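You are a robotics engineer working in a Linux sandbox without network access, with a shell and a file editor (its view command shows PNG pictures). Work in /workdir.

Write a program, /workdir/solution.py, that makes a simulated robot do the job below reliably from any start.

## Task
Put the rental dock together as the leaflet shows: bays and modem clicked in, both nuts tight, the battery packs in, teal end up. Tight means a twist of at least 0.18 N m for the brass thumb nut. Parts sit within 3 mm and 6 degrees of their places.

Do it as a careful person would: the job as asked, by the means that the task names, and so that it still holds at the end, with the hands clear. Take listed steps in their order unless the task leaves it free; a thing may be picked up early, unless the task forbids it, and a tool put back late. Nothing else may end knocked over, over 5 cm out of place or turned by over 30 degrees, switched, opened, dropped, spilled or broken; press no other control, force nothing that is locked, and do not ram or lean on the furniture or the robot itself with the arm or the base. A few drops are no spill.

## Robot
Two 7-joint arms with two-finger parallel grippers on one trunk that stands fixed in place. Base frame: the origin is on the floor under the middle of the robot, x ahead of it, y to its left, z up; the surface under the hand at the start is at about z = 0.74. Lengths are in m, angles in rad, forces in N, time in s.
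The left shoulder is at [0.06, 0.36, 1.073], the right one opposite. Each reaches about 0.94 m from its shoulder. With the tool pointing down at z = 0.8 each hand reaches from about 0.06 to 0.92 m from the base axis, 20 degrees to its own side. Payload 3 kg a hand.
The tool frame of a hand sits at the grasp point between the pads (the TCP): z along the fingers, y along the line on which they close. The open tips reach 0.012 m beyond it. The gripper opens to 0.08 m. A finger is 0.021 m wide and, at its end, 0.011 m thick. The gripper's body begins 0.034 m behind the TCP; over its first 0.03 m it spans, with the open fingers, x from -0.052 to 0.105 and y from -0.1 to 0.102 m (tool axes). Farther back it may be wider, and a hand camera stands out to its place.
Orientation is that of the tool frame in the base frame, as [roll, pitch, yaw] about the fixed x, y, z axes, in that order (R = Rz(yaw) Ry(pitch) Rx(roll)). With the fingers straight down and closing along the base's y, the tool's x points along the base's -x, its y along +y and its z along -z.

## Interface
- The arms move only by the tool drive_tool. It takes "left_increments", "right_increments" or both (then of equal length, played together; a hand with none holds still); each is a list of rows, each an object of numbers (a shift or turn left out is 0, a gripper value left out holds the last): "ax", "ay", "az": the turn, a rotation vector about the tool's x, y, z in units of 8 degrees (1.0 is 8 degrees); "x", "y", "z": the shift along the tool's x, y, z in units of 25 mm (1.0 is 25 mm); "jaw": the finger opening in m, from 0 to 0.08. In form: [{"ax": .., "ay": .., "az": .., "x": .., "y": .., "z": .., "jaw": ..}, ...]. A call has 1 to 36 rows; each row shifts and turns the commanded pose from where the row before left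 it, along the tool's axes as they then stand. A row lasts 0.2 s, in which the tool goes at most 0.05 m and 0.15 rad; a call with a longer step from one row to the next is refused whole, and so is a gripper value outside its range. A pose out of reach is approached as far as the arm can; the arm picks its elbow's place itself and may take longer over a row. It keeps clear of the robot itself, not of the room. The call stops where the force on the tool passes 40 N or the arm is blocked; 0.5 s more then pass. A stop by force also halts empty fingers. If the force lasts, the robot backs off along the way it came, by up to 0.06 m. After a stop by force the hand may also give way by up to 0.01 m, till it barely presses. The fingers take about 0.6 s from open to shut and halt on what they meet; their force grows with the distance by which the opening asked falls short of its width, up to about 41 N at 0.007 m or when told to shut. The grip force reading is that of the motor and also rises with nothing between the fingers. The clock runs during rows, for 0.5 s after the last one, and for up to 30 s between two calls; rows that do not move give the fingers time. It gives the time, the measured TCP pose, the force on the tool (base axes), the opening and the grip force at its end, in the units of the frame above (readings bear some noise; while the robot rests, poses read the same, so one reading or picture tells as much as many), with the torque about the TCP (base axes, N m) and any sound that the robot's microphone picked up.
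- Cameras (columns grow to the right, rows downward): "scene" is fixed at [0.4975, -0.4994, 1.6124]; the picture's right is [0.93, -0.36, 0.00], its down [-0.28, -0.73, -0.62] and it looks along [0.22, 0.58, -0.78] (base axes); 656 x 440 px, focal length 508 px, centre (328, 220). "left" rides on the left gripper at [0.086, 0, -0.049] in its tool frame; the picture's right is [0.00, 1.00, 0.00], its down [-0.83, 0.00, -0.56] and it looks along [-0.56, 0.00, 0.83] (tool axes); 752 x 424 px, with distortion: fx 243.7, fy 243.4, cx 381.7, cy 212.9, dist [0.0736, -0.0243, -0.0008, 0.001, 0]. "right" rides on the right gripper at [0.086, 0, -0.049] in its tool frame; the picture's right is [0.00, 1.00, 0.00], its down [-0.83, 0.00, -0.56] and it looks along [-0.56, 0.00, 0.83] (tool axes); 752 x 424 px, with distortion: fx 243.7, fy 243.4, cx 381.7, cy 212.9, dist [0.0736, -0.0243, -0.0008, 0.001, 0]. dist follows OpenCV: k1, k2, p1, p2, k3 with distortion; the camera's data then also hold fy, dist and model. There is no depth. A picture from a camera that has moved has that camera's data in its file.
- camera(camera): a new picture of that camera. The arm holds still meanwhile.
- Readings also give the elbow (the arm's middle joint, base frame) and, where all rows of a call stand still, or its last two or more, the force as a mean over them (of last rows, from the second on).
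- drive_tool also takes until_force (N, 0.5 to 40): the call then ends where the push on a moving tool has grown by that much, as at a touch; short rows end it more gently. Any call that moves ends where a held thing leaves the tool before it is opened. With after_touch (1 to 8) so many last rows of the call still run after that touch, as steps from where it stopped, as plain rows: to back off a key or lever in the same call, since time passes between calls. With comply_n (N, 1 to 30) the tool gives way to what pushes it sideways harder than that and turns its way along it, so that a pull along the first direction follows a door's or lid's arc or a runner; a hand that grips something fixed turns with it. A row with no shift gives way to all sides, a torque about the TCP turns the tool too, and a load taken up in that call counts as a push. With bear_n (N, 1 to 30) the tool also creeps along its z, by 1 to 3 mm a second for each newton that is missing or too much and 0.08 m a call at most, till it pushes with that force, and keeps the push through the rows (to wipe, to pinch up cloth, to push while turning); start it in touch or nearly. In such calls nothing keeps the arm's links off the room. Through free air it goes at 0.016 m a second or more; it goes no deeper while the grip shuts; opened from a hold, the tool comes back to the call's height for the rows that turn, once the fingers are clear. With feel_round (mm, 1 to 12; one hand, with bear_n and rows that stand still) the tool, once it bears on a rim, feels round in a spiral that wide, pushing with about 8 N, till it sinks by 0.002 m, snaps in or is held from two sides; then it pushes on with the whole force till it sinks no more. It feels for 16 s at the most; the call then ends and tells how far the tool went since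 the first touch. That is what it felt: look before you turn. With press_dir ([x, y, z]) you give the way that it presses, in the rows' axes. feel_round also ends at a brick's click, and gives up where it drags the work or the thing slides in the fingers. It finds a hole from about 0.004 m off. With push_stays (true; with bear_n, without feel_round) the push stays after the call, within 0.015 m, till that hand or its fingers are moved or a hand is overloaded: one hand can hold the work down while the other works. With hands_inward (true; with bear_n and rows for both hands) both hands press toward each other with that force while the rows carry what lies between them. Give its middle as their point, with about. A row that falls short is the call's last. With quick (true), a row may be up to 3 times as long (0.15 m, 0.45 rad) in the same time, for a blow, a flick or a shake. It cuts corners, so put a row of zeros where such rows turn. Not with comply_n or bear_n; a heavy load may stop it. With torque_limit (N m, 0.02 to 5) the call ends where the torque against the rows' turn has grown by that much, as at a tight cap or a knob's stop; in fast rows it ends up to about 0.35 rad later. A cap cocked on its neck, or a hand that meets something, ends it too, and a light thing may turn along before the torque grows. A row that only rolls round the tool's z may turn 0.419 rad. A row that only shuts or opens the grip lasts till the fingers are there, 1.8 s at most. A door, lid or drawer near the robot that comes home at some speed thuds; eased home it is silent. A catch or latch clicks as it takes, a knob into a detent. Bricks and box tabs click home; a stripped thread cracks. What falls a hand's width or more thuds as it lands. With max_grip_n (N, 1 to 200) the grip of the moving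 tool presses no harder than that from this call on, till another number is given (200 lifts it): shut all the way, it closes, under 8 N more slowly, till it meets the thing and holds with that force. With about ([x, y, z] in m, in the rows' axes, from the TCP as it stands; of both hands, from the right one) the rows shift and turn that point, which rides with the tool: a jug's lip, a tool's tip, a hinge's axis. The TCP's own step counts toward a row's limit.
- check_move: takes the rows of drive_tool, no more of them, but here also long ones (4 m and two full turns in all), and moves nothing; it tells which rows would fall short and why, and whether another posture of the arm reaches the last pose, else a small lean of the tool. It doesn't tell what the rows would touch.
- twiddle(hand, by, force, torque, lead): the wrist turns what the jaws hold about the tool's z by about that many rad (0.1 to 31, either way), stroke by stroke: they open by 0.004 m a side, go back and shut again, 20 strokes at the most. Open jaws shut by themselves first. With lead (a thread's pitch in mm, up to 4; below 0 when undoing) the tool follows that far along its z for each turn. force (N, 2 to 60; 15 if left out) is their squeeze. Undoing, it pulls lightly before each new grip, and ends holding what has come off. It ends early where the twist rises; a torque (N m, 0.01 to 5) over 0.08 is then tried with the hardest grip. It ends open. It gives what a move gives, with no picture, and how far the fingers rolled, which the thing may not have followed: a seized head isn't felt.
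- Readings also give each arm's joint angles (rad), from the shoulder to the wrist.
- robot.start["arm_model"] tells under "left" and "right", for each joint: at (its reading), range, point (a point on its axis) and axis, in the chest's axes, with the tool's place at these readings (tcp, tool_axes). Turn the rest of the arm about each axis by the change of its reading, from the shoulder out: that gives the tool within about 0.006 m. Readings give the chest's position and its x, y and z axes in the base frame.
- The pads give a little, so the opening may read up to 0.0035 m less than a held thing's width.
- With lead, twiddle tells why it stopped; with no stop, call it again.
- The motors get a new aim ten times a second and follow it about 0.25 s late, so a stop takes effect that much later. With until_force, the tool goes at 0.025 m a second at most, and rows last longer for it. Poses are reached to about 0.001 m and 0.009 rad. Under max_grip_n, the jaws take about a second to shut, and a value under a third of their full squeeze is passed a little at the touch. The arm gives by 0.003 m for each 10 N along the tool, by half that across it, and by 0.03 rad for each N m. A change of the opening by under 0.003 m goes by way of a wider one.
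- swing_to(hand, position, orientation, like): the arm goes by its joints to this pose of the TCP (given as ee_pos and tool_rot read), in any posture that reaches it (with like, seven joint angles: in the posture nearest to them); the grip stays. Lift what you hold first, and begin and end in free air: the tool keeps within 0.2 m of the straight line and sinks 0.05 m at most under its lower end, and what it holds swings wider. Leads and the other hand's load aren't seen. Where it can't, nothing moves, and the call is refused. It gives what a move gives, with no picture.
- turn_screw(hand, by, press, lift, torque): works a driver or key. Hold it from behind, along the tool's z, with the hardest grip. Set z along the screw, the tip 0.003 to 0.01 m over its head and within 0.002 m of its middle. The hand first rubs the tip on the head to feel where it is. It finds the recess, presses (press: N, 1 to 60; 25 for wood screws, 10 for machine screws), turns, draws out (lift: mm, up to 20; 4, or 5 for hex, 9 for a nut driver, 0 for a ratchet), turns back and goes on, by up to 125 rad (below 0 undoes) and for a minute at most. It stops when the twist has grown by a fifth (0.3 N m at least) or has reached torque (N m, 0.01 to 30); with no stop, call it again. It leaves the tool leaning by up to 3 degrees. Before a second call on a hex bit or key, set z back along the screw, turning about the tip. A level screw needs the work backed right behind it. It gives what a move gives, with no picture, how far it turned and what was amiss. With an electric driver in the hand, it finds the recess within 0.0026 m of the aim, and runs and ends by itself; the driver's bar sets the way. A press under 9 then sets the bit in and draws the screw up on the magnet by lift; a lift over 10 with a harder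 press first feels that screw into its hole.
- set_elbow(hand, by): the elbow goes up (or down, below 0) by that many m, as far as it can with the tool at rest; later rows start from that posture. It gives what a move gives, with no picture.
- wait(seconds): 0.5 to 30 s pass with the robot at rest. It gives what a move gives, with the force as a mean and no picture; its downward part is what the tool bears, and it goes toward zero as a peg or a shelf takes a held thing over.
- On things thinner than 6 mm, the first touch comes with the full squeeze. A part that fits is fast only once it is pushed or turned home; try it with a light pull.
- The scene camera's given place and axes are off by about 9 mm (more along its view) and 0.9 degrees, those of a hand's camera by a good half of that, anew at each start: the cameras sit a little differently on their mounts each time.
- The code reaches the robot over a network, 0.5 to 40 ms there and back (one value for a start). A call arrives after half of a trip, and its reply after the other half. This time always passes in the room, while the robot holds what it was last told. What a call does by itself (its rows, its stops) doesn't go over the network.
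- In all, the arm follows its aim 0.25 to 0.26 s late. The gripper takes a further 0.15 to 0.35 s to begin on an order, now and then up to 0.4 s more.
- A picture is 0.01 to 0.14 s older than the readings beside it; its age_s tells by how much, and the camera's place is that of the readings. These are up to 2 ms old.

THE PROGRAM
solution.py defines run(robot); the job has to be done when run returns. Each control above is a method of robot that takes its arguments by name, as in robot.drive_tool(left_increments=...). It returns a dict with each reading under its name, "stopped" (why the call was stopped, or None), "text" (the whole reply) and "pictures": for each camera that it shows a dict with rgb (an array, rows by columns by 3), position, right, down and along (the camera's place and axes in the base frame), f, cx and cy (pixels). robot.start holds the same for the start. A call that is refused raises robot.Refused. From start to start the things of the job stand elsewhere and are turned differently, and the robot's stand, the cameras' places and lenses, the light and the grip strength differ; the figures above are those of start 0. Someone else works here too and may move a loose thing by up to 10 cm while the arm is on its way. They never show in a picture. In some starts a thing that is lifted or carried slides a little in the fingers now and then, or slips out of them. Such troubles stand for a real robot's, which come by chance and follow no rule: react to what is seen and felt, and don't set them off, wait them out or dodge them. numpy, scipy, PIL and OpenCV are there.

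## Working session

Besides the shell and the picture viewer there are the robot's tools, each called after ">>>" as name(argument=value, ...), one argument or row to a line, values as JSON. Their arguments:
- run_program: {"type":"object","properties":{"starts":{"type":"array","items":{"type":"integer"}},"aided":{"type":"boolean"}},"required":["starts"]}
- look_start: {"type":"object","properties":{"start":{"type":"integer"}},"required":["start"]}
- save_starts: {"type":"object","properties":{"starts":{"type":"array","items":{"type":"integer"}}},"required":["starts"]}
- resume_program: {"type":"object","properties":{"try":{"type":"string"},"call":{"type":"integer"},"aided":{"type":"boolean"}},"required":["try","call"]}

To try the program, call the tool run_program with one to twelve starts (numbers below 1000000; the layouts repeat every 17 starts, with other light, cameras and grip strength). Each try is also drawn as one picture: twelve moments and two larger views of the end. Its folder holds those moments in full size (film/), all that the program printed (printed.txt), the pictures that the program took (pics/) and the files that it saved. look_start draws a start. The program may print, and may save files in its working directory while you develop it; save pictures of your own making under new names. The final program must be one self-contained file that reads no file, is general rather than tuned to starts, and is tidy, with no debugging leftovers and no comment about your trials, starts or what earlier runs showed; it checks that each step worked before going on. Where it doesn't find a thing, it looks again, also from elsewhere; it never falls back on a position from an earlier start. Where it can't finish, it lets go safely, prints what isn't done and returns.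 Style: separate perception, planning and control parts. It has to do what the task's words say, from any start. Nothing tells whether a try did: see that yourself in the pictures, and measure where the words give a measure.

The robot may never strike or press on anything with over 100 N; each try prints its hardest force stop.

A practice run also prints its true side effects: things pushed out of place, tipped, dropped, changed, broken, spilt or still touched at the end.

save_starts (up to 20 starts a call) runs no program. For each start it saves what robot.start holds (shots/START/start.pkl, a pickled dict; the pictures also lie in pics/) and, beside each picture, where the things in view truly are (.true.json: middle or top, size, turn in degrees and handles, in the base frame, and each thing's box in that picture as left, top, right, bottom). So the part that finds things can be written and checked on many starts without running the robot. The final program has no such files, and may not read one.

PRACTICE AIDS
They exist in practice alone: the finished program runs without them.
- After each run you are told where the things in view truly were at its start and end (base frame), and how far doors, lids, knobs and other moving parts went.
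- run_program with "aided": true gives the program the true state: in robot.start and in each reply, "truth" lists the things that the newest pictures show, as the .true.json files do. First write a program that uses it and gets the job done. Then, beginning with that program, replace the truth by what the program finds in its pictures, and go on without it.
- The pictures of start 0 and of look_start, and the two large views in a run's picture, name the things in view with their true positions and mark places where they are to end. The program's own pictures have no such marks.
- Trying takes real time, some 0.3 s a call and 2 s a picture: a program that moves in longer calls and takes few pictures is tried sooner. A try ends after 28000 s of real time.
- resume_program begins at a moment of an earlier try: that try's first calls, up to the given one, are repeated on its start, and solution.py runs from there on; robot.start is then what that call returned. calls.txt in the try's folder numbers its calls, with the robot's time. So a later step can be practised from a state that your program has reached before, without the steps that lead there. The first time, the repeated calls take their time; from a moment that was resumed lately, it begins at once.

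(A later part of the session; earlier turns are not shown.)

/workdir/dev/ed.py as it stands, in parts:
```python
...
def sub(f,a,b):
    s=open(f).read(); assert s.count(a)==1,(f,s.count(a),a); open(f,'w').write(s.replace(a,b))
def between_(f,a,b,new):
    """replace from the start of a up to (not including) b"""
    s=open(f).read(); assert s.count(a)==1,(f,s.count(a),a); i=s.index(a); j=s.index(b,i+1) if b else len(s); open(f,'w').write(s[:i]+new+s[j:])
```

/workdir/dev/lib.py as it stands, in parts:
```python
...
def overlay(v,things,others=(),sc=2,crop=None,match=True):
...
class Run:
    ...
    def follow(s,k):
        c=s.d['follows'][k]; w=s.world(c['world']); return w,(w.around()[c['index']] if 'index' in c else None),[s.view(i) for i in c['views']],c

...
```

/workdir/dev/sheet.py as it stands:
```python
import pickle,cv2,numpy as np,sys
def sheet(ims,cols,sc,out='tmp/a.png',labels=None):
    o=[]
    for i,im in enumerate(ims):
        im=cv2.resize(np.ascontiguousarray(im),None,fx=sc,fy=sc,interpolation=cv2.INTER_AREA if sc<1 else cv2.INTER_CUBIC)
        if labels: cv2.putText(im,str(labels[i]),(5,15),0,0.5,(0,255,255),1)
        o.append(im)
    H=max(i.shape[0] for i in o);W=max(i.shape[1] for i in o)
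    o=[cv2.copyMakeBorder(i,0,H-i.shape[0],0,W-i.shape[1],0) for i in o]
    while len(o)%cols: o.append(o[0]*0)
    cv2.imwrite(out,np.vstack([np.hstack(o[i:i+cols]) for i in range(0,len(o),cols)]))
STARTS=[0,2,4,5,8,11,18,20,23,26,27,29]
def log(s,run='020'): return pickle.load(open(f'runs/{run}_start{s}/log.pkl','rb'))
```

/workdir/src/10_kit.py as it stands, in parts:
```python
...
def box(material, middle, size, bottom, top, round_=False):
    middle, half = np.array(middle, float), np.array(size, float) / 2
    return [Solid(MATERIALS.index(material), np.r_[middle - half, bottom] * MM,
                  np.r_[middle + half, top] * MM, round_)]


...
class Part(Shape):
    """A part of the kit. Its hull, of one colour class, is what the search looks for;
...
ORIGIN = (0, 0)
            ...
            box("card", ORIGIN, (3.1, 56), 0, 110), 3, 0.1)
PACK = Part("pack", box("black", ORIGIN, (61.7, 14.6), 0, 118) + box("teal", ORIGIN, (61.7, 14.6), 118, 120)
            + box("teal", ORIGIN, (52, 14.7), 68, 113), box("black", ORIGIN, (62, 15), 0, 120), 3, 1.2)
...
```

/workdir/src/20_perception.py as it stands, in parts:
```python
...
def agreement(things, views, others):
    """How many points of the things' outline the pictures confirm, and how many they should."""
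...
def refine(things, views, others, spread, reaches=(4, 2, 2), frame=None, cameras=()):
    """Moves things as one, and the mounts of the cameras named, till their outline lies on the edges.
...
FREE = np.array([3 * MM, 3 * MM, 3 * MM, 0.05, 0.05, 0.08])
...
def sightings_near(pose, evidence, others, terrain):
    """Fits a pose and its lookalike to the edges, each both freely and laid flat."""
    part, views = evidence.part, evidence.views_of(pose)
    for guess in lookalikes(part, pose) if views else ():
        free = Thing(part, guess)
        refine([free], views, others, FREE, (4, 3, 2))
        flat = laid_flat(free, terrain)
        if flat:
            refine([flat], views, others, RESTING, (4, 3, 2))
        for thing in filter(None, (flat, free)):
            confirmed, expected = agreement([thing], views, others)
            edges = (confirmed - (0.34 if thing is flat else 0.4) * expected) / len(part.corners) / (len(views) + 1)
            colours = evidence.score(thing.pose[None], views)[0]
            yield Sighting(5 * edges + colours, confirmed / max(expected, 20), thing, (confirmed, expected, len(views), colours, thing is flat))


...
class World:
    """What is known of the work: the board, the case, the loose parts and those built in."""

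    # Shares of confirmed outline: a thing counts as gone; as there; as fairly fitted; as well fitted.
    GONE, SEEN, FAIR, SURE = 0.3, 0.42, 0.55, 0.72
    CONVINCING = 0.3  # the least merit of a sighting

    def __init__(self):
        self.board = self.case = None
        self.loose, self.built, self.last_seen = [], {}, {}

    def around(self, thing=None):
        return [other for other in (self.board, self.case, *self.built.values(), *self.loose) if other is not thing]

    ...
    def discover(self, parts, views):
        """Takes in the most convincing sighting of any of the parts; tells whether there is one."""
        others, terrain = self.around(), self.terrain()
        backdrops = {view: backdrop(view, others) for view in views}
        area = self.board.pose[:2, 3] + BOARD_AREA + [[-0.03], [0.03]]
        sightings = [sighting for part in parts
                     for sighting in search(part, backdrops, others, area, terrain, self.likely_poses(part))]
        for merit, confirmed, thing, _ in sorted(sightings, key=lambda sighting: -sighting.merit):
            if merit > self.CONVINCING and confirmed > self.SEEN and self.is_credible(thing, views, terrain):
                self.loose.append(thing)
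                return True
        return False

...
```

```bash
cd /workdir && cat dev/ed.py dev/s2.py dev/f1.py mk.py && ls runs | tail -20
```

```text
K,P,L,C,J=['/workdir/src/'+x for x in ('10_kit.py','20_perception.py','30_planning.py','40_control.py','50_job.py')]
G,H='/workdir/src/00_geometry.py','/workdir/dev/hook.py'
def sub(f,a,b):
    s=open(f).read(); assert s.count(a)==1,(f,s.count(a),a); open(f,'w').write(s.replace(a,b))
def between_(f,a,b,new):
    """replace from the start of a up to (not including) b"""
    s=open(f).read(); assert s.count(a)==1,(f,s.count(a),a); i=s.index(a); j=s.index(b,i+1) if b else len(s); open(f,'w').write(s[:i]+new+s[j:])
# s2.py [RUN:k ...] redo stock-takings offline, all deduped ones by default -> tmp/s2.pkl
exec(open('dev/falls.py').read().replace("__name__=='__main__'","False"))
from multiprocessing import Pool
def err(t,T):
    nm={'modem':'plug'}.get(t.shape.name,t.shape.name); c=[x for x in T if x['name'].endswith(nm)]
    if not c: return 999,0
    x=min(c,key=lambda x:np.linalg.norm(np.array(x['centre'])-t.middle))
    return np.linalg.norm(t.middle-x['centre'])*1e3,abs(np.degrees(tilt(t.pose))-x['tilt'])
LOG=[]; _search=search
def search(part,backdrops,others,area,terrain,likely=()):
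    r=_search(part,backdrops,others,area,terrain,likely); T=[x for v in backdrops for x in v.truth]
    LOG.append((part.name,[dict(merit=s.merit,share=s.share,raw=s.raw,err=err(s.thing,T),bears=terrain.bears(s.thing),pose=s.thing.pose) for s in r])); return r
def one(c):
    name,k=c; R=Run(name); w,_,V,c_=R.follow(k); old=list(w.loose); t0=time.time(); LOG.clear(); w.take_stock(V); dt=time.time()-t0; T=[x for v in V for x in v.truth]
    _,out=unknown(R,k); miss=[p.name for p in w.missing()]
    left=[(n,x['tilt'],len(nearest_views(V,np.array(x['centre']),10))) for n,x in out if n in miss and x['centre'][2]>0.7 and not any(t.shape.name==n and np.linalg.norm(t.middle-x['centre'])<0.005 for t in w.around()[1:])]
    new=[(t.shape.name,*err(t,T),share([t],nearest_views(V,t.middle),w.around(t))) for t in w.loose if t not in old]
    return dict(name=name,k=k,n=len(V),dt=dt,new=new,left=left,log=list(LOG),miss=miss)
def show(r,all=False):
    bad=[x for x in r['new'] if x[1]>3.5 or x[2]>9]; left=[x for x in r['left'] if x[2]>1]
    if bad or left or all: print(r['name'][9:],r['k'],'%dv %.0fs'%(r['n'],r['dt']),'BAD' if bad else '',['%s e%.0f t%.0f s%.2f'%x for x in (r['new'] if all else bad)],'left',left,flush=True)
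if __name__=='__main__':
    cv2.setNumThreads(1)
    if len(sys.argv)>1: C=[(a.split(':')[0] if '_' in a else '029_start'+a.split(':')[0],int(a.split(':')[1])) for a in sys.argv[1:]]
    else:
        C=[]
        for name in sorted(os.path.basename(d) for d in glob.glob(os.environ.get('G','runs/0[23]?_*')) if glob.glob(d+'/pics/*.png')):
            R=Run(name); seen=[]
            for k,c in enumerate(R.d['follows']):
                if 'stock' not in c: continue
                w,out=unknown(R,k); key=(len(c['views']),sorted((n,tuple(np.round(np.array(x['centre'])/0.015))) for n,x in out),[p.name for p in w.missing()])
                if key not in seen and (w.missing() or k==0): seen.append(key); C.append((name,k))
    print(len(C)); res=[]
    with Pool(2) as p:
        for r in p.imap(one,C): res.append(r); show(r,len(sys.argv)>1)
    pickle.dump(res,open('tmp/s2.pkl','wb')); print('mean time',np.mean([r['dt'] for r in res]))
# f1.py RUN [filter]: redo follows offline with errors vs truth
exec(open('dev/lib.py').read())
R=Run(sys.argv[1]); ks=[int(a) for a in sys.argv[2:]]
def err(t,T):
    nm={'modem':'plug'}.get(t.shape.name,t.shape.name); c=[x for x in T if x['name'].endswith(nm)]
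    if not c: return ''
    x=min(c,key=lambda x:np.linalg.norm(np.array(x['centre'])-t.middle))
    return 'err %s tilt %.1f/%s'%(((t.middle-x['centre'])*1e3).round(1),np.degrees(tilt(t.pose)),x['tilt'])
for k,c in enumerate(R.d['follows']):
    if 'index' not in c or (ks and k not in ks): continue
    w,t,V,c=R.follow(k); sp=c['spread']
    if not isinstance(sp,(list,tuple)):
        if np.allclose(sp,GRIPPED): sp=(SLIDING,GRIPPED); c['frame']=hanging(c['frame'])
        else: sp=[sp]
    t0=time.time(); ok=w.follow(t,V,sp,c['frame']); dt=time.time()-t0
    g=[t,*w.built.values()] if t is w.case else [t]
    print(k,t.shape.name,'held' if c['frame'] is not None else '',ok,'%.2f'%share(g,V,[o for o in w.around() if o not in g]),err(t,V[-1].truth),'%.1fs'%dt)
import sys,glob,pickle,base64
# mk.py final | dev [stop=NAME] [resume=RUNDIR:STATE] [extra=FILE]
s=''.join(open(f).read() for f in sorted(glob.glob('/workdir/src/*.py')))
o=dict(a.split('=') for a in sys.argv[2:])
if sys.argv[1]=='dev':
    s+=open('/workdir/dev/hook.py').read()
    if 'stop' in o: s+='_STOP=%r\n'%o['stop']
    if 'resume' in o:
        d,k=o['resume'].split(':'); st=pickle.load(open(f'/workdir/runs/{d}/dev.pkl','rb'))['states'][int(k)]
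        s+='_RESUME=%r\n'%base64.b64encode(pickle.dumps(st)); print('resume at call',st['calls'],st['step'])
    if 'extra' in o: s+=open(o['extra']).read()
open('/workdir/solution.py','w').write(s); exec(compile(s,'solution.py','exec'),{})
026_start40
026_start42
026_start43
026_start45
026_start46
026_start47
026_start48
026_start49
027_start51
027_start53
028_start51
028_start53
029_start54
029_start55
029_start56
029_start57
029_start58
029_start59
029_start60
029_start61
```

```bash
cd /workdir && export OMP_NUM_THREADS=1 OPENBLAS_NUM_THREADS=1 && cp -r src tmp/src_v9 && python - <<'E'
exec(open('dev/ed.py').read())
between_(K,'PACK = Part("pack"','KIT = {','''PACK = Part("pack", box("black", ORIGIN, (61.6, 14.9), 0, 119.6) + box("teal", ORIGIN, (61.1, 14.2), 119.6, 120)
            + [label for side in (-1, 1) for label in box("teal", (0, side * 7.45), (52, 0.1), 73, 114.9)],
            box("black", ORIGIN, (62, 15), 0, 120), 3, (0.5, 0.5, 3))
''')
sub(P,'''        refine([free], views, others, FREE, (4, 3, 2))
''','''        refine([free], views, others, FREE, (9, 5, 3, 2) if max(part.size) > 0.1 else (4, 3, 2))
''')
sub(P,'if merit > self.CONVINCING and confirmed > self.SEEN and','if merit * confirmed > self.CONVINCING and confirmed > self.SEEN and')
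sub(P,'CONVINCING = 0.3  # the least merit of a sighting',"CONVINCING = 0.15  # the least product of a sighting's merit and share")
E
python mk.py final; (python dev/f1.py 029_start58 $(seq 103 118) > tmp/f58.txt 2>&1 &) ; python dev/f1.py 029_start59 $(seq 145 152); sleep 5; cat tmp/f58.txt
```

```text
Traceback (most recent call last):
  File "/workdir/dev/f1.py", line 13, in <module>
    if np.allclose(sp,GRIPPED): sp=(SLIDING,GRIPPED); c['frame']=hanging(c['frame'])
                      ^^^^^^^
NameError: name 'GRIPPED' is not definedTraceback (most recent call last):
  File "/workdir/dev/f1.py", line 13, in <module>
    if np.allclose(sp,GRIPPED): sp=(SLIDING,GRIPPED); c['frame']=hanging(c['frame'])
                      ^^^^^^^
NameError: name 'GRIPPED' is not defined
```

```bash
cd /workdir && export OMP_NUM_THREADS=1 OPENBLAS_NUM_THREADS=1 && python - <<'E'
exec(open('dev/ed.py').read())
between_('dev/f1.py','    if not isinstance(sp,(list,tuple)):','    t0=time.time()','')
E
(python dev/f1.py 029_start58 $(seq 103 118) > tmp/f58.txt 2>&1 &) ; python dev/f1.py 029_start59 $(seq 145 152); sleep 5; cat tmp/f58.txt; grep -n "follow#1\(0[3-9]\|1[0-8]\) " runs/029_start58/dev.txt
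```

```text
145 case  False 0.12 err [ -2.5 -11.9   0.2] tilt 0.1/0 1.0s
146 pack held False 0.10 err [-0.8 -1.5 -0.4] tilt 0.5/1 0.9s
147 pack held True 0.54 err [-8.7 -1.  -4.3] tilt 2.4/1 1.1s
148 pack held True 0.57 err [-9.4 -0.5 -4.9] tilt 0.3/3 0.5s
149 pack held True 0.55 err [-10.1  -0.5  -5.4] tilt 0.1/2 0.5s
150 pack held True 0.52 err [-9.8 -1.1 -5.1] tilt 0.5/3 0.9s
151 pack held True 0.54 err [-10.2  -0.8  -5. ] tilt 0.1/2 0.5s
152 pack held True 0.57 err [11.   0.4 -5.2] tilt 0.3/3 0.5s
103 pack  True 0.82 err [-0.2 -1.4 -0.5] tilt 0.9/0 0.0s
104 pack held True 0.73 err [-0.9 -1.1 -1.4] tilt 1.2/0 0.0s
105 pack held True 0.68 err [-7.2  0.7  2.9] tilt 1.7/1 1.2s
106 case  True 0.80 err [ 1.  -0.2  0.2] tilt 0.0/0 0.3s
107 pack held True 0.71 err [-8.6  0.8  2.8] tilt 0.8/3 0.5s
108 case  True 0.79 err [1.  0.1 0.2] tilt 0.0/0 0.2s
109 pack held True 0.76 err [-8.2  1.6  2.6] tilt 1.5/4 0.3s
110 case  True 0.81 err [-0.1 -0.3  0.2] tilt 0.0/0 0.3s
111 pack held True 0.69 err [-8.5  0.8  2.8] tilt 1.1/3 0.6s
112 case  True 0.76 err [ 0.1 -0.1  0.2] tilt 0.0/0 0.2s
113 pack held True 0.60 err [-8.2  0.9  2.9] tilt 2.1/4 0.5s
114 case  True 0.81 err [ 0.2 -0.   0.2] tilt 0.0/0 0.3s
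115 pack held True 0.65 err [-7.5  0.7  2.7] tilt 0.7/3 0.6s
116 case  True 0.79 err [ 0.2 -0.   0.2] tilt 0.0/0 0.3s
117 pack held True 0.57 err [ 8.4 -2.1  0.7] tilt 0.2/4 0.5s
118 pack held True 0.76 err [ 0.6 -0.7 -0.7] tilt 0.1/0 0.0s
241: 623   875    follow#103 pack  ok 0.80/235 d (0.0 -0.1 1.5) (-0.1 0.5 0.3) err(-1.3 -1.4 -1.0) y0 tilt1.0/0
244: 633   886    follow#104 pack held ok 0.66/107 d (-0.0 -0.0 1.2) (-0.0 -0.0 -0.0) err(-1.0 -1.1 0.2) y0 tilt1.2/0
245: 637   895    follow#105 pack held ok 0.66/99 d (-8.9 0.1 3.4) (0.0 -3.2 -0.0) err(-8.3 0.7 3.7) y-0 tilt3.2/1
246: 637   895    follow#106 case  ok 0.80/1080 d (-0.2 -0.1 -0.0) (0.0 -0.0 0.0) err(1.0 -0.2 0.2) y-0 tilt0.0/0
247: 640   898    follow#107 pack held ok 0.69/100 d (-0.5 0.3 0.4) (-0.0 0.1 -0.0) err(-9.0 0.8 3.7) y-0 tilt0.3/3
248: 640   898    follow#108 case  ok 0.79/1127 d (0.1 0.3 -0.0) (-0.0 0.0 -0.0) err(1.0 0.1 0.2) y-0 tilt0.0/0
254: 650   940    follow#109 pack held ok 0.71/101 d (0.4 0.0 0.4) (-0.0 0.3 -0.0) err(-9.2 1.8 3.5) y0 tilt0.4/4
255: 650   940    follow#110 case  ok 0.81/1131 d (-0.1 -0.4 -0.0) (-0.0 0.0 -0.0) err(-0.1 -0.3 0.2) y-0 tilt0.0/0
256: 655   944    follow#111 pack held ok 0.61/101 d (0.2 0.0 0.2) (-0.0 0.2 -0.0) err(-9.5 0.9 3.9) y-0 tilt0.1/3
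257: 655   944    follow#112 case  ok 0.76/1128 d (0.3 0.1 -0.0) (0.0 -0.0 0.0) err(0.1 -0.1 0.2) y-0 tilt0.0/0
263: 665   985    follow#113 pack held ok 0.55/107 d (1.6 -0.1 -0.4) (0.0 1.2 0.0) err(-8.4 1.0 3.5) y0 tilt1.4/4
264: 665   985    follow#114 case  ok 0.81/1131 d (0.0 0.1 -0.0) (-0.0 0.0 -0.0) err(0.2 -0.0 0.2) y-0 tilt0.0/0
265: 669   989    follow#115 pack held ok 0.65/108 d (-0.1 0.4 0.1) (-0.0 -0.3 -0.1) err(-8.4 1.0 3.4) y-0 tilt0.5/3
266: 669   989    follow#116 case  ok 0.79/1126 d (0.0 0.0 -0.0) (-0.0 0.0 -0.0) err(0.2 -0.0 0.2) y-0 tilt0.0/0
273: 682  1039    follow#117 pack held ok 0.72/103 d (-8.6 0.1 -2.5) (0.0 3.9 0.0) err(0.2 -1.6 0.7) y-0 tilt3.6/4
274: 687  1043    follow#118 pack held ok 0.65/106 d (0.0 0.1 -0.8) (0.0 0.1 0.0) err(0.6 -0.7 -0.5) y-0 tilt0.1/0
```

```bash
cd /workdir && export OMP_NUM_THREADS=1 OPENBLAS_NUM_THREADS=1 && cat dev/lib.py; sed -n 236,250p runs/029_start58/dev.txt; grep -n -B8 -A6 "follow#146 " runs/029_start59/dev.txt
```

```text
import glob,pickle,sys,time,os
for f in sorted(glob.glob('/workdir/src/[0-4]*.py')): exec(compile(open(f).read(),f,'exec'))
sys.path.insert(0,'/workdir/dev')
from sheet import sheet,STARTS,log
np.set_printoptions(suppress=True,linewidth=200,precision=2)
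def toolpose(r,h):
    T=shift(r[h+'_ee_pos']); T[:3,:3]=Rotation.from_euler('xyz',r[h+'_tool_rot']).as_matrix(); return T
def mkview(e,cams):
    h=e[1]; v=View(e[2]['pictures'][h],cams[h],[Thing(finger_shape(e[3][h+'_width'],1.5),toolpose(e[3],h))]); v.hand=h; v.name=e[0]; v.truth=e[2].get('truth'); v.tool=toolpose(e[3],h); return v
def vec(T): return np.r_[T[:3,3]*1e3,np.degrees(Rotation.from_matrix(T[:3,:3]).as_rotvec())]
def overlay(v,things,others=(),sc=2,crop=None,match=True):
    im=cv2.resize((255*(np.clip(v.rgb,0,255)/255)**0.8).astype(np.uint8)[...,::-1],None,fx=sc,fy=sc,interpolation=cv2.INTER_CUBIC)
    allp=[]
    for t in things:
        l=outline(t,v,[o for o in list(things)+list(others) if o is not t]); o,f=find_edges(v,l,2); allp+=list(l.pixels)
        for p,ok in zip(l.pixels,f&(abs(o)<1)): cv2.circle(im,tuple(int(x) for x in np.round(((p+0.5)*sc-0.5)*4)),5,(0,255,0) if ok else (0,0,255),-1,cv2.LINE_AA,2)
    if crop:
        if not allp: allp=[v.project(things[0].middle)]
        c=(np.min(allp,0)+np.max(allp,0))/2*sc; im=cv2.getRectSubPix(im,crop,(round(c[0])+.5,round(c[1])+.5))
    return im[::-1,::-1]
def tru(T,name): return [t for t in T if name in t['name']]
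from scipy.spatial import cKDTree
def edge_points(shape,pose,eye):
    edges=shape.edges
    to_eye = unit(apply(inverse(pose), eye) - edges.point)
    corner = edges.first + edges.second
    a,b = dot(edges.first, to_eye) > 0, dot(edges.second, to_eye) > 0
    across = unit(np.cross(edges.along, to_eye)); across[dot(across, corner) < 0] *= -1
    return apply(pose, edges.point + edges.radius[:, None] * np.where((a&b)[:,None], unit(corner), across))
def measure(mk,P,groups,free,pspread=(1,1,1,1,1,1),vsig=None,iters=5,reach=2,sig=1.0,verbose=True):
    """groups: list of (thing, views, others). per-group pose, optional per-view pose, shared shape params"""
    P=dict(P); P0=dict(P); keys=list(free); K=len(keys)
    for it in range(iters):
        S=mk(P); Sd=[mk({**P,k:P[k]+1e-4}) for k in keys]; sg=[1]*K
        for i,k in enumerate(keys):
            if len(Sd[i].edges.point)!=len(S.edges.point): Sd[i]=mk({**P,k:P[k]-1e-4}); sg[i]=-1
        H=np.eye(K)/sig**2; g=-np.array([P[k]-P0[k] for k in keys])/sig**2; back=[]; allr=[]
        for thing,views,others in groups:
            thing.shape=S; n=6+(6*len(views) if vsig is not None else 0); A=[];B=[];r=[]
            for j,v in enumerate(views):
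                l=outline(thing,v,others); o,f=find_edges(v,l,reach)
                if not f.any(): continue
                pts,px,nn,o=l.points[f],l.pixels[f],l.normals[f],o[f]; eye=v.pose[:3,3]; nn=nn/dot(nn,nn)[:,None]
                E=edge_points(S,thing.pose,eye); idx=cKDTree(E).query(pts)[1]
                G=np.stack([dot(v.project(pts+1e-5*a)-px,nn)/1e-5 for a in (X,Y,Z)],-1)
                A.append(np.stack([dot(G,edge_points(s,thing.pose,eye)[idx]-E[idx])/1e-4*q for s,q in zip(Sd,sg)],-1) if K else np.zeros((len(o),0)))
                b=np.zeros((len(o),n)); b[:,:3]=G*1e-3; b[:,3:6]=np.cross(pts-thing.middle,G)*np.pi/180
                if vsig is not None:
                    R=v.pose[:3,:3]; b[:,6+6*j:9+6*j]=-G@R*1e-3; b[:,9+6*j:12+6*j]=-np.cross(pts-eye,G)@R*np.pi/180
                B.append(b); r.append(o)
            if not r: back.append(None); continue
            A=np.vstack(A);B=np.vstack(B);r=np.concatenate(r); w=1/(1+(r/(0.45*reach))**2)**2; allr.append(r)
            pri=np.r_[np.array(pspread,float)**-2,np.tile(np.array(vsig,float)**-2,len(views)) if vsig is not None else []]
            x0=np.r_[np.zeros(6),np.concatenate([getattr(v,'dev',np.zeros(6)) for v in views]) if vsig is not None else []]
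            C=np.linalg.inv(B.T@(B*w[:,None])+np.diag(pri)); AB=A.T@(B*w[:,None]); gb=B.T@(w*r)-pri*x0
            H+=A.T@(A*w[:,None])-AB@C@AB.T; g+=A.T@(w*r)-AB@C@gb; back.append((C,AB,gb))
        d=np.linalg.solve(H,g) if K else np.zeros(0)
        for k,x in zip(keys,d): P[k]+=x
        sc=np.array([1e-3]*3+[np.pi/180]*3)
        for (thing,views,others),bk in zip(groups,back):
            if bk is None: continue
            C,AB,gb=bk; x=C@(gb-AB.T@d); m=shift(thing.middle)
            thing.pose=m@nudge(x[:6]*sc)@inverse(m)@thing.pose
            if vsig is not None:
                for j,v in enumerate(views):
                    v.dev=getattr(v,'dev',np.zeros(6))+x[6+6*j:12+6*j]; v.reported=v.reported@nudge(x[6+6*j:12+6*j]*sc)
        r=np.concatenate(allr)
        if verbose: print(it,len(r),'median',np.median(abs(r)).round(3),'<1px',(abs(r)<1).mean().round(3))
    if verbose: print({k:round(float(P[k]),2) for k in keys})
    for g_ in groups: g_[0].shape=mk(P)
    return P
def dataset(starts=STARTS,run='020'):
    M=pickle.load(open('/workdir/tmp/mounts.pkl','rb')); D={}
    for s in starts:
        L=log(s,run); cams={h:Camera() for h in ('left','right')}
        for h in cams: cams[h].mount=M[s][h]
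        V=[mkview(e,cams) for e in L[1:] if e[1]!='scene']
        T=L[0][2]['truth']; c=tru(T,'case')[0]['centre']
        D[s]=dict(V=V,cams=cams,T=T,true=shift([c[0],c[1],0.748]),L=L)
    return D
def bundle(mk,P,groups,free,pspread=(1,1,1,1,1,1),vsig=(.2,.2,.2,.03,.03,.03),isig=(3,3,3,3,.02),iters=5,reach=2,sig=1.0,verbose=True):
    """like measure but with per camera mount + intrinsics"""
    P=dict(P); P0=dict(P); keys=list(free); K=len(keys); sc=np.array([1e-3]*3+[np.pi/180]*3)
    for it in range(iters):
        S=mk(P); Sd=[mk({**P,k:P[k]+1e-4}) for k in keys]; sg=[1]*K
        for i,k in enumerate(keys):
            if len(Sd[i].edges.point)!=len(S.edges.point): Sd[i]=mk({**P,k:P[k]-1e-4}); sg[i]=-1
        H=np.eye(K)/sig**2; g=-np.array([P[k]-P0[k] for k in keys])/sig**2; back=[]; allr=[]
        for thing,views,others in groups:
            cams=list(dict.fromkeys(v.camera for v in views))
            thing.shape=S; n=6+6*len(views)+11*len(cams); A=[];B=[];r=[]; c0=6+6*len(views)
            for j,v in enumerate(views):
                l=outline(thing,v,others); o,f=find_edges(v,l,reach)
                if not f.any(): continue
                pts,px,nn,o=l.points[f],l.pixels[f],l.normals[f],o[f]; eye=v.pose[:3,3]; nn=nn/dot(nn,nn)[:,None]
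                E=edge_points(S,thing.pose,eye); idx=cKDTree(E).query(pts)[1]
                G=np.stack([dot(v.project(pts+1e-5*a)-px,nn)/1e-5 for a in (X,Y,Z)],-1)
                A.append(np.stack([dot(G,edge_points(s,thing.pose,eye)[idx]-E[idx])/1e-4*q for s,q in zip(Sd,sg)],-1) if K else np.zeros((len(o),0)))
                b=np.zeros((len(o),n)); b[:,:3]=G*1e-3; b[:,3:6]=np.cross(pts-thing.middle,G)*np.pi/180
                R=v.pose[:3,:3]; b[:,6+6*j:9+6*j]=-G@R*1e-3; b[:,9+6*j:12+6*j]=-np.cross(pts-eye,G)@R*np.pi/180
                k=c0+11*cams.index(v.camera); b[:,k:k+6]=b[:,6+6*j:12+6*j]
                u=(px-v.centre)/v.focal
                b[:,k+6]=dot(u,nn); b[:,k+7]=u[:,1]*nn[:,1]*0.01; b[:,k+8:k+10]=nn; b[:,k+10]=dot(u,nn)*dot(u,u)*v.focal[0]
                B.append(b); r.append(o)
            A=np.vstack(A);B=np.vstack(B);r=np.concatenate(r); w=1/(1+(r/(0.45*reach))**2)**2; allr.append(r)
            pri=np.r_[np.array(pspread,float)**-2,np.tile(np.array(vsig,float)**-2,len(views)),np.tile(np.r_[[10]*3,[1]*3,isig]**-2.,len(cams))]
            x0=np.r_[np.zeros(6),np.concatenate([getattr(v,'dev',np.zeros(6)) for v in views]),np.concatenate([np.r_[np.zeros(6),getattr(c,'dev',np.zeros(5))] for c in cams])]
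            C=np.linalg.inv(B.T@(B*w[:,None])+np.diag(pri)); AB=A.T@(B*w[:,None]); gb=B.T@(w*r)-pri*x0
            H+=A.T@(A*w[:,None])-AB@C@AB.T; g+=A.T@(w*r)-AB@C@gb; back.append((C,AB,gb,cams,c0))
        d=np.linalg.solve(H,g) if K else np.zeros(0)
        for k,x in zip(keys,d): P[k]+=x
        for (thing,views,others),bk in zip(groups,back):
            C,AB,gb,cams,c0=bk; x=C@(gb-AB.T@d); m=shift(thing.middle)
            thing.pose=m@nudge(x[:6]*sc)@inverse(m)@thing.pose
            for j,v in enumerate(views):
                v.dev=getattr(v,'dev',np.zeros(6))+x[6+6*j:12+6*j]; v.reported=v.reported@nudge(x[6+6*j:12+6*j]*sc)
                y=x[c0+11*cams.index(v.camera):][6:11]; v.focal=v.focal+y[0]+[0,0.01*y[1]]; v.centre=v.centre+y[2:4]; v.distortion=v.distortion+[y[4],0,0,0,0]
            for j,c in enumerate(cams):
                y=x[c0+11*j:][:11]; c.mount=c.mount@nudge(y[:6]*sc); c.dev=getattr(c,'dev',np.zeros(5))+y[6:]
        r=np.concatenate(allr)
        if verbose and it in(0,iters-1): print(it,len(r),'median',np.median(abs(r)).round(3),'<1px',(abs(r)<1).mean().round(3))
    if verbose: print({k:round(float(P[k]),2) for k in keys})
    for g_ in groups: g_[0].shape=mk(P)
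    return P
def truth_things(d,S):
    out={}
    off=d.get('off',np.zeros(3))
    for t in d['T']:
        k=[k for k in ('case','cover','bay','plug','nut','sign','pack') if k in t['name']]
        if not k: continue
        k={'plug':'modem'}.get(k[0],k[0]); sh=S[k]
        c=np.array(t['centre'],float); 
        th=Thing(sh,shift([c[0],c[1],t['foot_top_z'][0]]+off)@turn(Z*np.radians(t['yaw']+90))); th.tilt=t['tilt']
        out.setdefault(k,[]).append(th)
    out['board']=[Thing(S['board'],d['true']@shift(off))]
    return out
def shapes(): return {k:globals()[k.upper()] for k in ('case','cover','bay','modem','nut','sign','pack','board')}
def scenes(D,S):
    for d in D.values():
        case=Thing(S['case'],d['true'].copy()); refine(case,d['V'],[],np.array([.002,.002,.002,1e-4,1e-4,.01]),(2,2))
        d['off']=(case.pose-d['true'])[:3,3]*[1,1,0]; d['th']=truth_things(d,S); d['all']=sum(d['th'].values(),[])
def near(d,t,dist=0.33): return [v for v in d['V'] if np.linalg.norm(v.pose[:3,3]-t.middle)<dist and v.contains(v.project(t.middle),10)]
import json
NAMES={'case':CASE,'cover':COVER,'bay':BAY,'plug':MODEM,'nut':NUT,'sign':SIGN,'pack':PACK}
def true_world(s):
    th={}
    for c in ['scene','left','right']:
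        for t in json.load(open(f'/workdir/shots/{s%17}/pics/000_{c}.true.json'))['things']: th[(t['name'],tuple(t['centre']))]=t
    w=World()
    for t in th.values():
        k=t['name'].split()[-1]
        if k not in NAMES: continue
        part=NAMES[k]; c=t['centre']; z=t['foot_top_z'][0]
        x=Thing(part,shift([c[0],c[1],z if part is not COVER else 0.758])@turn(Z*np.radians(t['yaw']+90)))
        if part is NUT and t['tilt']>10:
            x.pose=shift(c)@turn(Z*np.radians(t['yaw']+90))@turn(Y*np.radians(t['tilt']))@shift(-part.middle)
        if part is CASE: w.case=x; w.board=Thing(BOARD,x.pose)
        else: w.loose.append(x)
    return w
SH={'case':CASE,'cover':COVER,'bay':BAY,'modem':MODEM,'nut':NUT,'sign':SIGN,'pack':PACK,'board':BOARD}
class Run:
    def __init__(s,name):
        s.dir=f'/workdir/runs/{name}'; s.d=pickle.load(open(s.dir+'/dev.pkl','rb'))
        s.files=[f for f in sorted(glob.glob(s.dir+'/pics/*.png'),key=lambda f:int(os.path.basename(f).split('_')[0])) if not os.path.basename(f).startswith('000')]
        s.cams={h:Camera() for h in SHOULDERS}
        for h in s.cams: s.cams[h].mount=s.d['mounts'][h]
    def view(s,i):
        e=s.d['views'][i]; f=s.files[e['pic']-1] if e['pic'] else f"{s.dir}/pics/000_{e['side']}.png"
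        assert e['side'] in f,(f,e['side'])
        s.cams[e['side']].gain=e['gain']
        v=View(dict(e['data'],rgb=cv2.imread(f)[...,::-1]),s.cams[e['side']],[Thing(finger_shape(e['opening'],1.5),e['tool'])]); v.truth=e['truth']; v.tool=e['tool']; v.file=f; v.side=e['side']
        return v
    def world(s,x):
        w=World(); w.board=Thing(BOARD,x['board']); w.case=Thing(CASE,x['case']); w.loose=[Thing(SH[n],p) for n,p in x['loose']]; w.built={k:Thing(SH[n],p) for k,(n,p) in x['built'].items()}; return w
    def follow(s,k):
        c=s.d['follows'][k]; w=s.world(c['world']); return w,(w.around()[c['index']] if 'index' in c else None),[s.view(i) for i in c['views']],c

def fitted(R,k):
    w,t,V,c=R.follow(k); g=[t,*w.built.values()] if t is w.case else [t]; ch=c['after']@inverse(t.pose)
    for x in g: x.pose=ch@x.pose
    return w,t,V,c
def edge_stats(groups,reach=3,minn=30):
    st={}
    for t,V,O in groups:
        e=t.shape.edges
        for v in V:
            l=outline(t,v,O)
            if not len(l.points): continue
            o,f=find_edges(v,l,reach); eye=v.pose[:3,3]; idx=cKDTree(edge_points(t.shape,t.pose,eye)).query(l.points)[1]
            _,faces=edge_aspect(e,apply(inverse(t.pose),eye)); mm=o*np.linalg.norm(l.normals,axis=1)*np.linalg.norm(l.points-eye,axis=1)/v.focal[0]*1e3
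            for i,oo,ff,m in zip(idx,o,f,mm):
                c=t.shape.corners[i]*1e3; s=e.solid[i]; a=abs(e.along[i]).argmax(); d=e.first[i]+e.second[i]
                if t.shape.rounds[s]: key=(MATERIALS[t.shape.materials[s]],'r%.1f'%((t.shape.highs-t.shape.lows)[s,0]*500),'side' if a==2 else 'z%.1f'%c[2],int(faces[i]))
                else: key=(MATERIALS[t.shape.materials[s]],'xyz'[a],' '.join('%s%.1f%s'%('xyz'[b],abs(c[b]),'+' if d[b]*c[b]>0 else '-') for b in range(3) if b!=a),int(faces[i]))
                st.setdefault(key,[]).append((ff,ff and abs(oo)<1.2,m))
    for k in sorted(st):
        a=np.array(st[k],float)
        if len(a)>=minn: print(*k,'n',len(a),'found %.2f ok %.2f'%(a[:,0].mean(),a[:,1].mean()),'off',np.percentile(a[a[:,0]>0,2],[25,50,75]) if a[:,0].any() else '')
def ortho(v,w,z,x0,x1,y0,y1,s,tick=20):
    xx,yy=np.meshgrid(np.arange(x1,x0,-1/s),np.arange(y1,y0,-1/s),indexing='ij')
    P=apply(w.board.pose,np.dstack([xx,yy,xx*0+z])*MM)
    im=cv2.remap(v.rgb,v.project(P).astype(np.float32),None,cv2.INTER_CUBIC).clip(0,255).astype(np.uint8)[...,::-1].copy()
    for x in range(x0//tick*tick,x1,tick): cv2.putText(im,str(x),(0,int((x1-x)*s)),0,0.35,(0,0,255)); cv2.line(im,(0,int((x1-x)*s)),(30,int((x1-x)*s)),(0,0,255))
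    for y in range(y0//tick*tick,y1,tick): cv2.putText(im,str(y),(int((y1-y)*s),10),0,0.35,(0,0,255)); cv2.line(im,(int((y1-y)*s),0),(int((y1-y)*s),20),(0,0,255))
    return im
 615   863 stock#101 3 views 0s missing []
 615   863        case (0.651 0.059 0.783) 0.89 err(1.1 -0.1 0.2) y-0 tilt0.0/0
 615   863 == pack 2 state 22 real 1316
 616   863 plan right pack direct from (0.625 -0.119 0.808) t2 w15 o23 lean 0.0/0.0 yaw 3.1/-0.0 cost 0.10 2s
 620   871    follow#102 pack  ok 0.73/122 d (-0.1 -1.8 -2.9) (-2.4 -0.3 -0.4) err(-1.3 -1.2 -2.5) y-0 tilt0.9/0
 623   875    follow#103 pack  ok 0.80/235 d (0.0 -0.1 1.5) (-0.1 0.5 0.3) err(-1.3 -1.4 -1.0) y0 tilt1.0/0
 628   878    drive r until=4 (0.6246 -0.1201 0.8637) F (-0.7 0.8 0.5) T0.02 w 0.0229 
 630   883    took 0.0145 40.6
 633   886    follow#104 pack held ok 0.66/107 d (-0.0 -0.0 1.2) (-0.0 -0.0 -0.0) err(-1.0 -1.1 0.2) y0 tilt1.2/0
 637   895    follow#105 pack held ok 0.66/99 d (-8.9 0.1 3.4) (0.0 -3.2 -0.0) err(-8.3 0.7 3.7) y-0 tilt3.2/1
 637   895    follow#106 case  ok 0.80/1080 d (-0.2 -0.1 -0.0) (0.0 -0.0 0.0) err(1.0 -0.2 0.2) y-0 tilt0.0/0
 640   898    follow#107 pack held ok 0.69/100 d (-0.5 0.3 0.4) (-0.0 0.1 -0.0) err(-9.0 0.8 3.7) y-0 tilt0.3/3
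 640   898    follow#108 case  ok 0.79/1127 d (0.1 0.3 -0.0) (-0.0 0.0 -0.0) err(1.0 0.1 0.2) y-0 tilt0.0/0
 645   902    drive r until=4 (0.6427 0.0586 0.9244) F (0.1 0.4 0.3) T0.01 w 0.0145 row 6: touch
 646   904    FEEL ["right joints allow a turn about the tool's z of: [1.396, -4.712]", 'the right tool went since the first touch: [0.0001, -0.0005, -0.0006]']
313- 868  1329    drive r until=4 (0.6310 -0.1216 0.9262) F (-0.3 -2.0 0.1) T0.02 w 0.0149 row 7: touch
314- 869  1331    FEEL ["right joints allow a turn about the tool's z of: [1.745, -4.712]", 'the right tool went since the first touch: [-0.0026, 0.0021, -0.0012]', 'stops so far: 1, the hardest at 48 N']
315- 869  1331    drive r bear_=8 feel_=4 (0.6285 -0.1189 0.9250) F (-3.0 -7.5 9.2) T-0.03 w 0.0149 
316- 870  1348    FEEL ["right joints allow a turn about the tool's z of: [1.745, -4.712]", 'the right tool went since the first touch: [0.0013, 0.0011, -0.0008]', 'stops so far: 1, the hardest at 48 N']
317- 870  1348    drive r bear_=8 feel_=4 (0.6296 -0.1178 0.9241) F (-1.8 -3.3 6.5) T-0.06 w 0.0147 
318- 873  1368    follow#144 pack held ok 0.50/113 d (-0.0 0.3 2.1) (0.0 0.2 -0.1) err(0.7 2.1 -0.9) y-1 tilt0.2/1
319- 873  1368    follow#145 case  LOST 0.12/1190 d (0.0 0.0 0.0) (0.0 0.0 0.0) err(-2.5 -11.9 0.2) y1 tilt0.1/0
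320- 873  1368 TROUBLE in lower the dock is not where it was
321: 877  1381    follow#146 pack held LOST 0.15/112 d (0.0 0.0 0.0) (0.0 0.0 0.0) err(-0.8 -1.5 -0.4) y-0 tilt0.5/1
322- 883  1386    follow#147 pack held ok 0.55/118 d (-9.3 -0.0 -3.8) (-0.0 -2.3 0.0) err(-10.3 -1.0 -4.8) y-0 tilt2.1/1
323- 888  1390    drive r until=4 (0.6342 -0.3192 0.8882) F (-0.1 0.7 -0.1) T-0.01 w 0.0145 row 12: touch
324- 889  1393    FEEL ["right joints allow a turn about the tool's z of: [5.76, -1.222]", 'the right tool went since the first touch: [0.0004, -0.0004, -0.0003]', 'stops so far: 1, the hardest at 48 N']
325- 889  1393    drive r bear_=8 feel_=4 (0.6347 -0.3189 0.8878) F (-2.6 -1.0 6.8) T0.01 w 0.0145 
326- 890  1410    FEEL ["right joints allow a turn about the tool's z of: [5.76, -1.222]", 'the right tool went since the first touch: [0.0006, 0.0, -0.0002]', 'stops so far: 1, the hardest at 48 N']
327- 890  1410    drive r bear_=8 feel_=4 (0.6352 -0.3188 0.8875) F (-4.1 0.3 7.4) T-0.01 w 0.0145 
```

```bash
cd /workdir && export OMP_NUM_THREADS=1 OPENBLAS_NUM_THREADS=1 && cat > tmp/t.py <<'E'
exec(open('dev/lib.py').read())
ims=[]
for name,k in (('029_start58',105),('029_start59',146)):
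    R=Run(name); w,t,V,c=R.follow(k)
    O=w.around(t)
    ims.append(overlay(V[0],[t],O,sc=2,crop=(640,640))); print(agreement([t],V,O))
    w.follow(t,V,c['spread'],c['frame']); print(agreement([t],V,O))
    ims.append(overlay(V[0],[t],O,sc=2,crop=(640,640)))
cv2.imwrite('tmp/a.png',np.vstack([np.hstack(ims[:2]),np.hstack(ims[2:])]))
E
python tmp/t.py
```

```text
(np.int64(21), 114)
(np.int64(74), 109)
(np.int64(12), 120)
(np.int64(12), 120)
```

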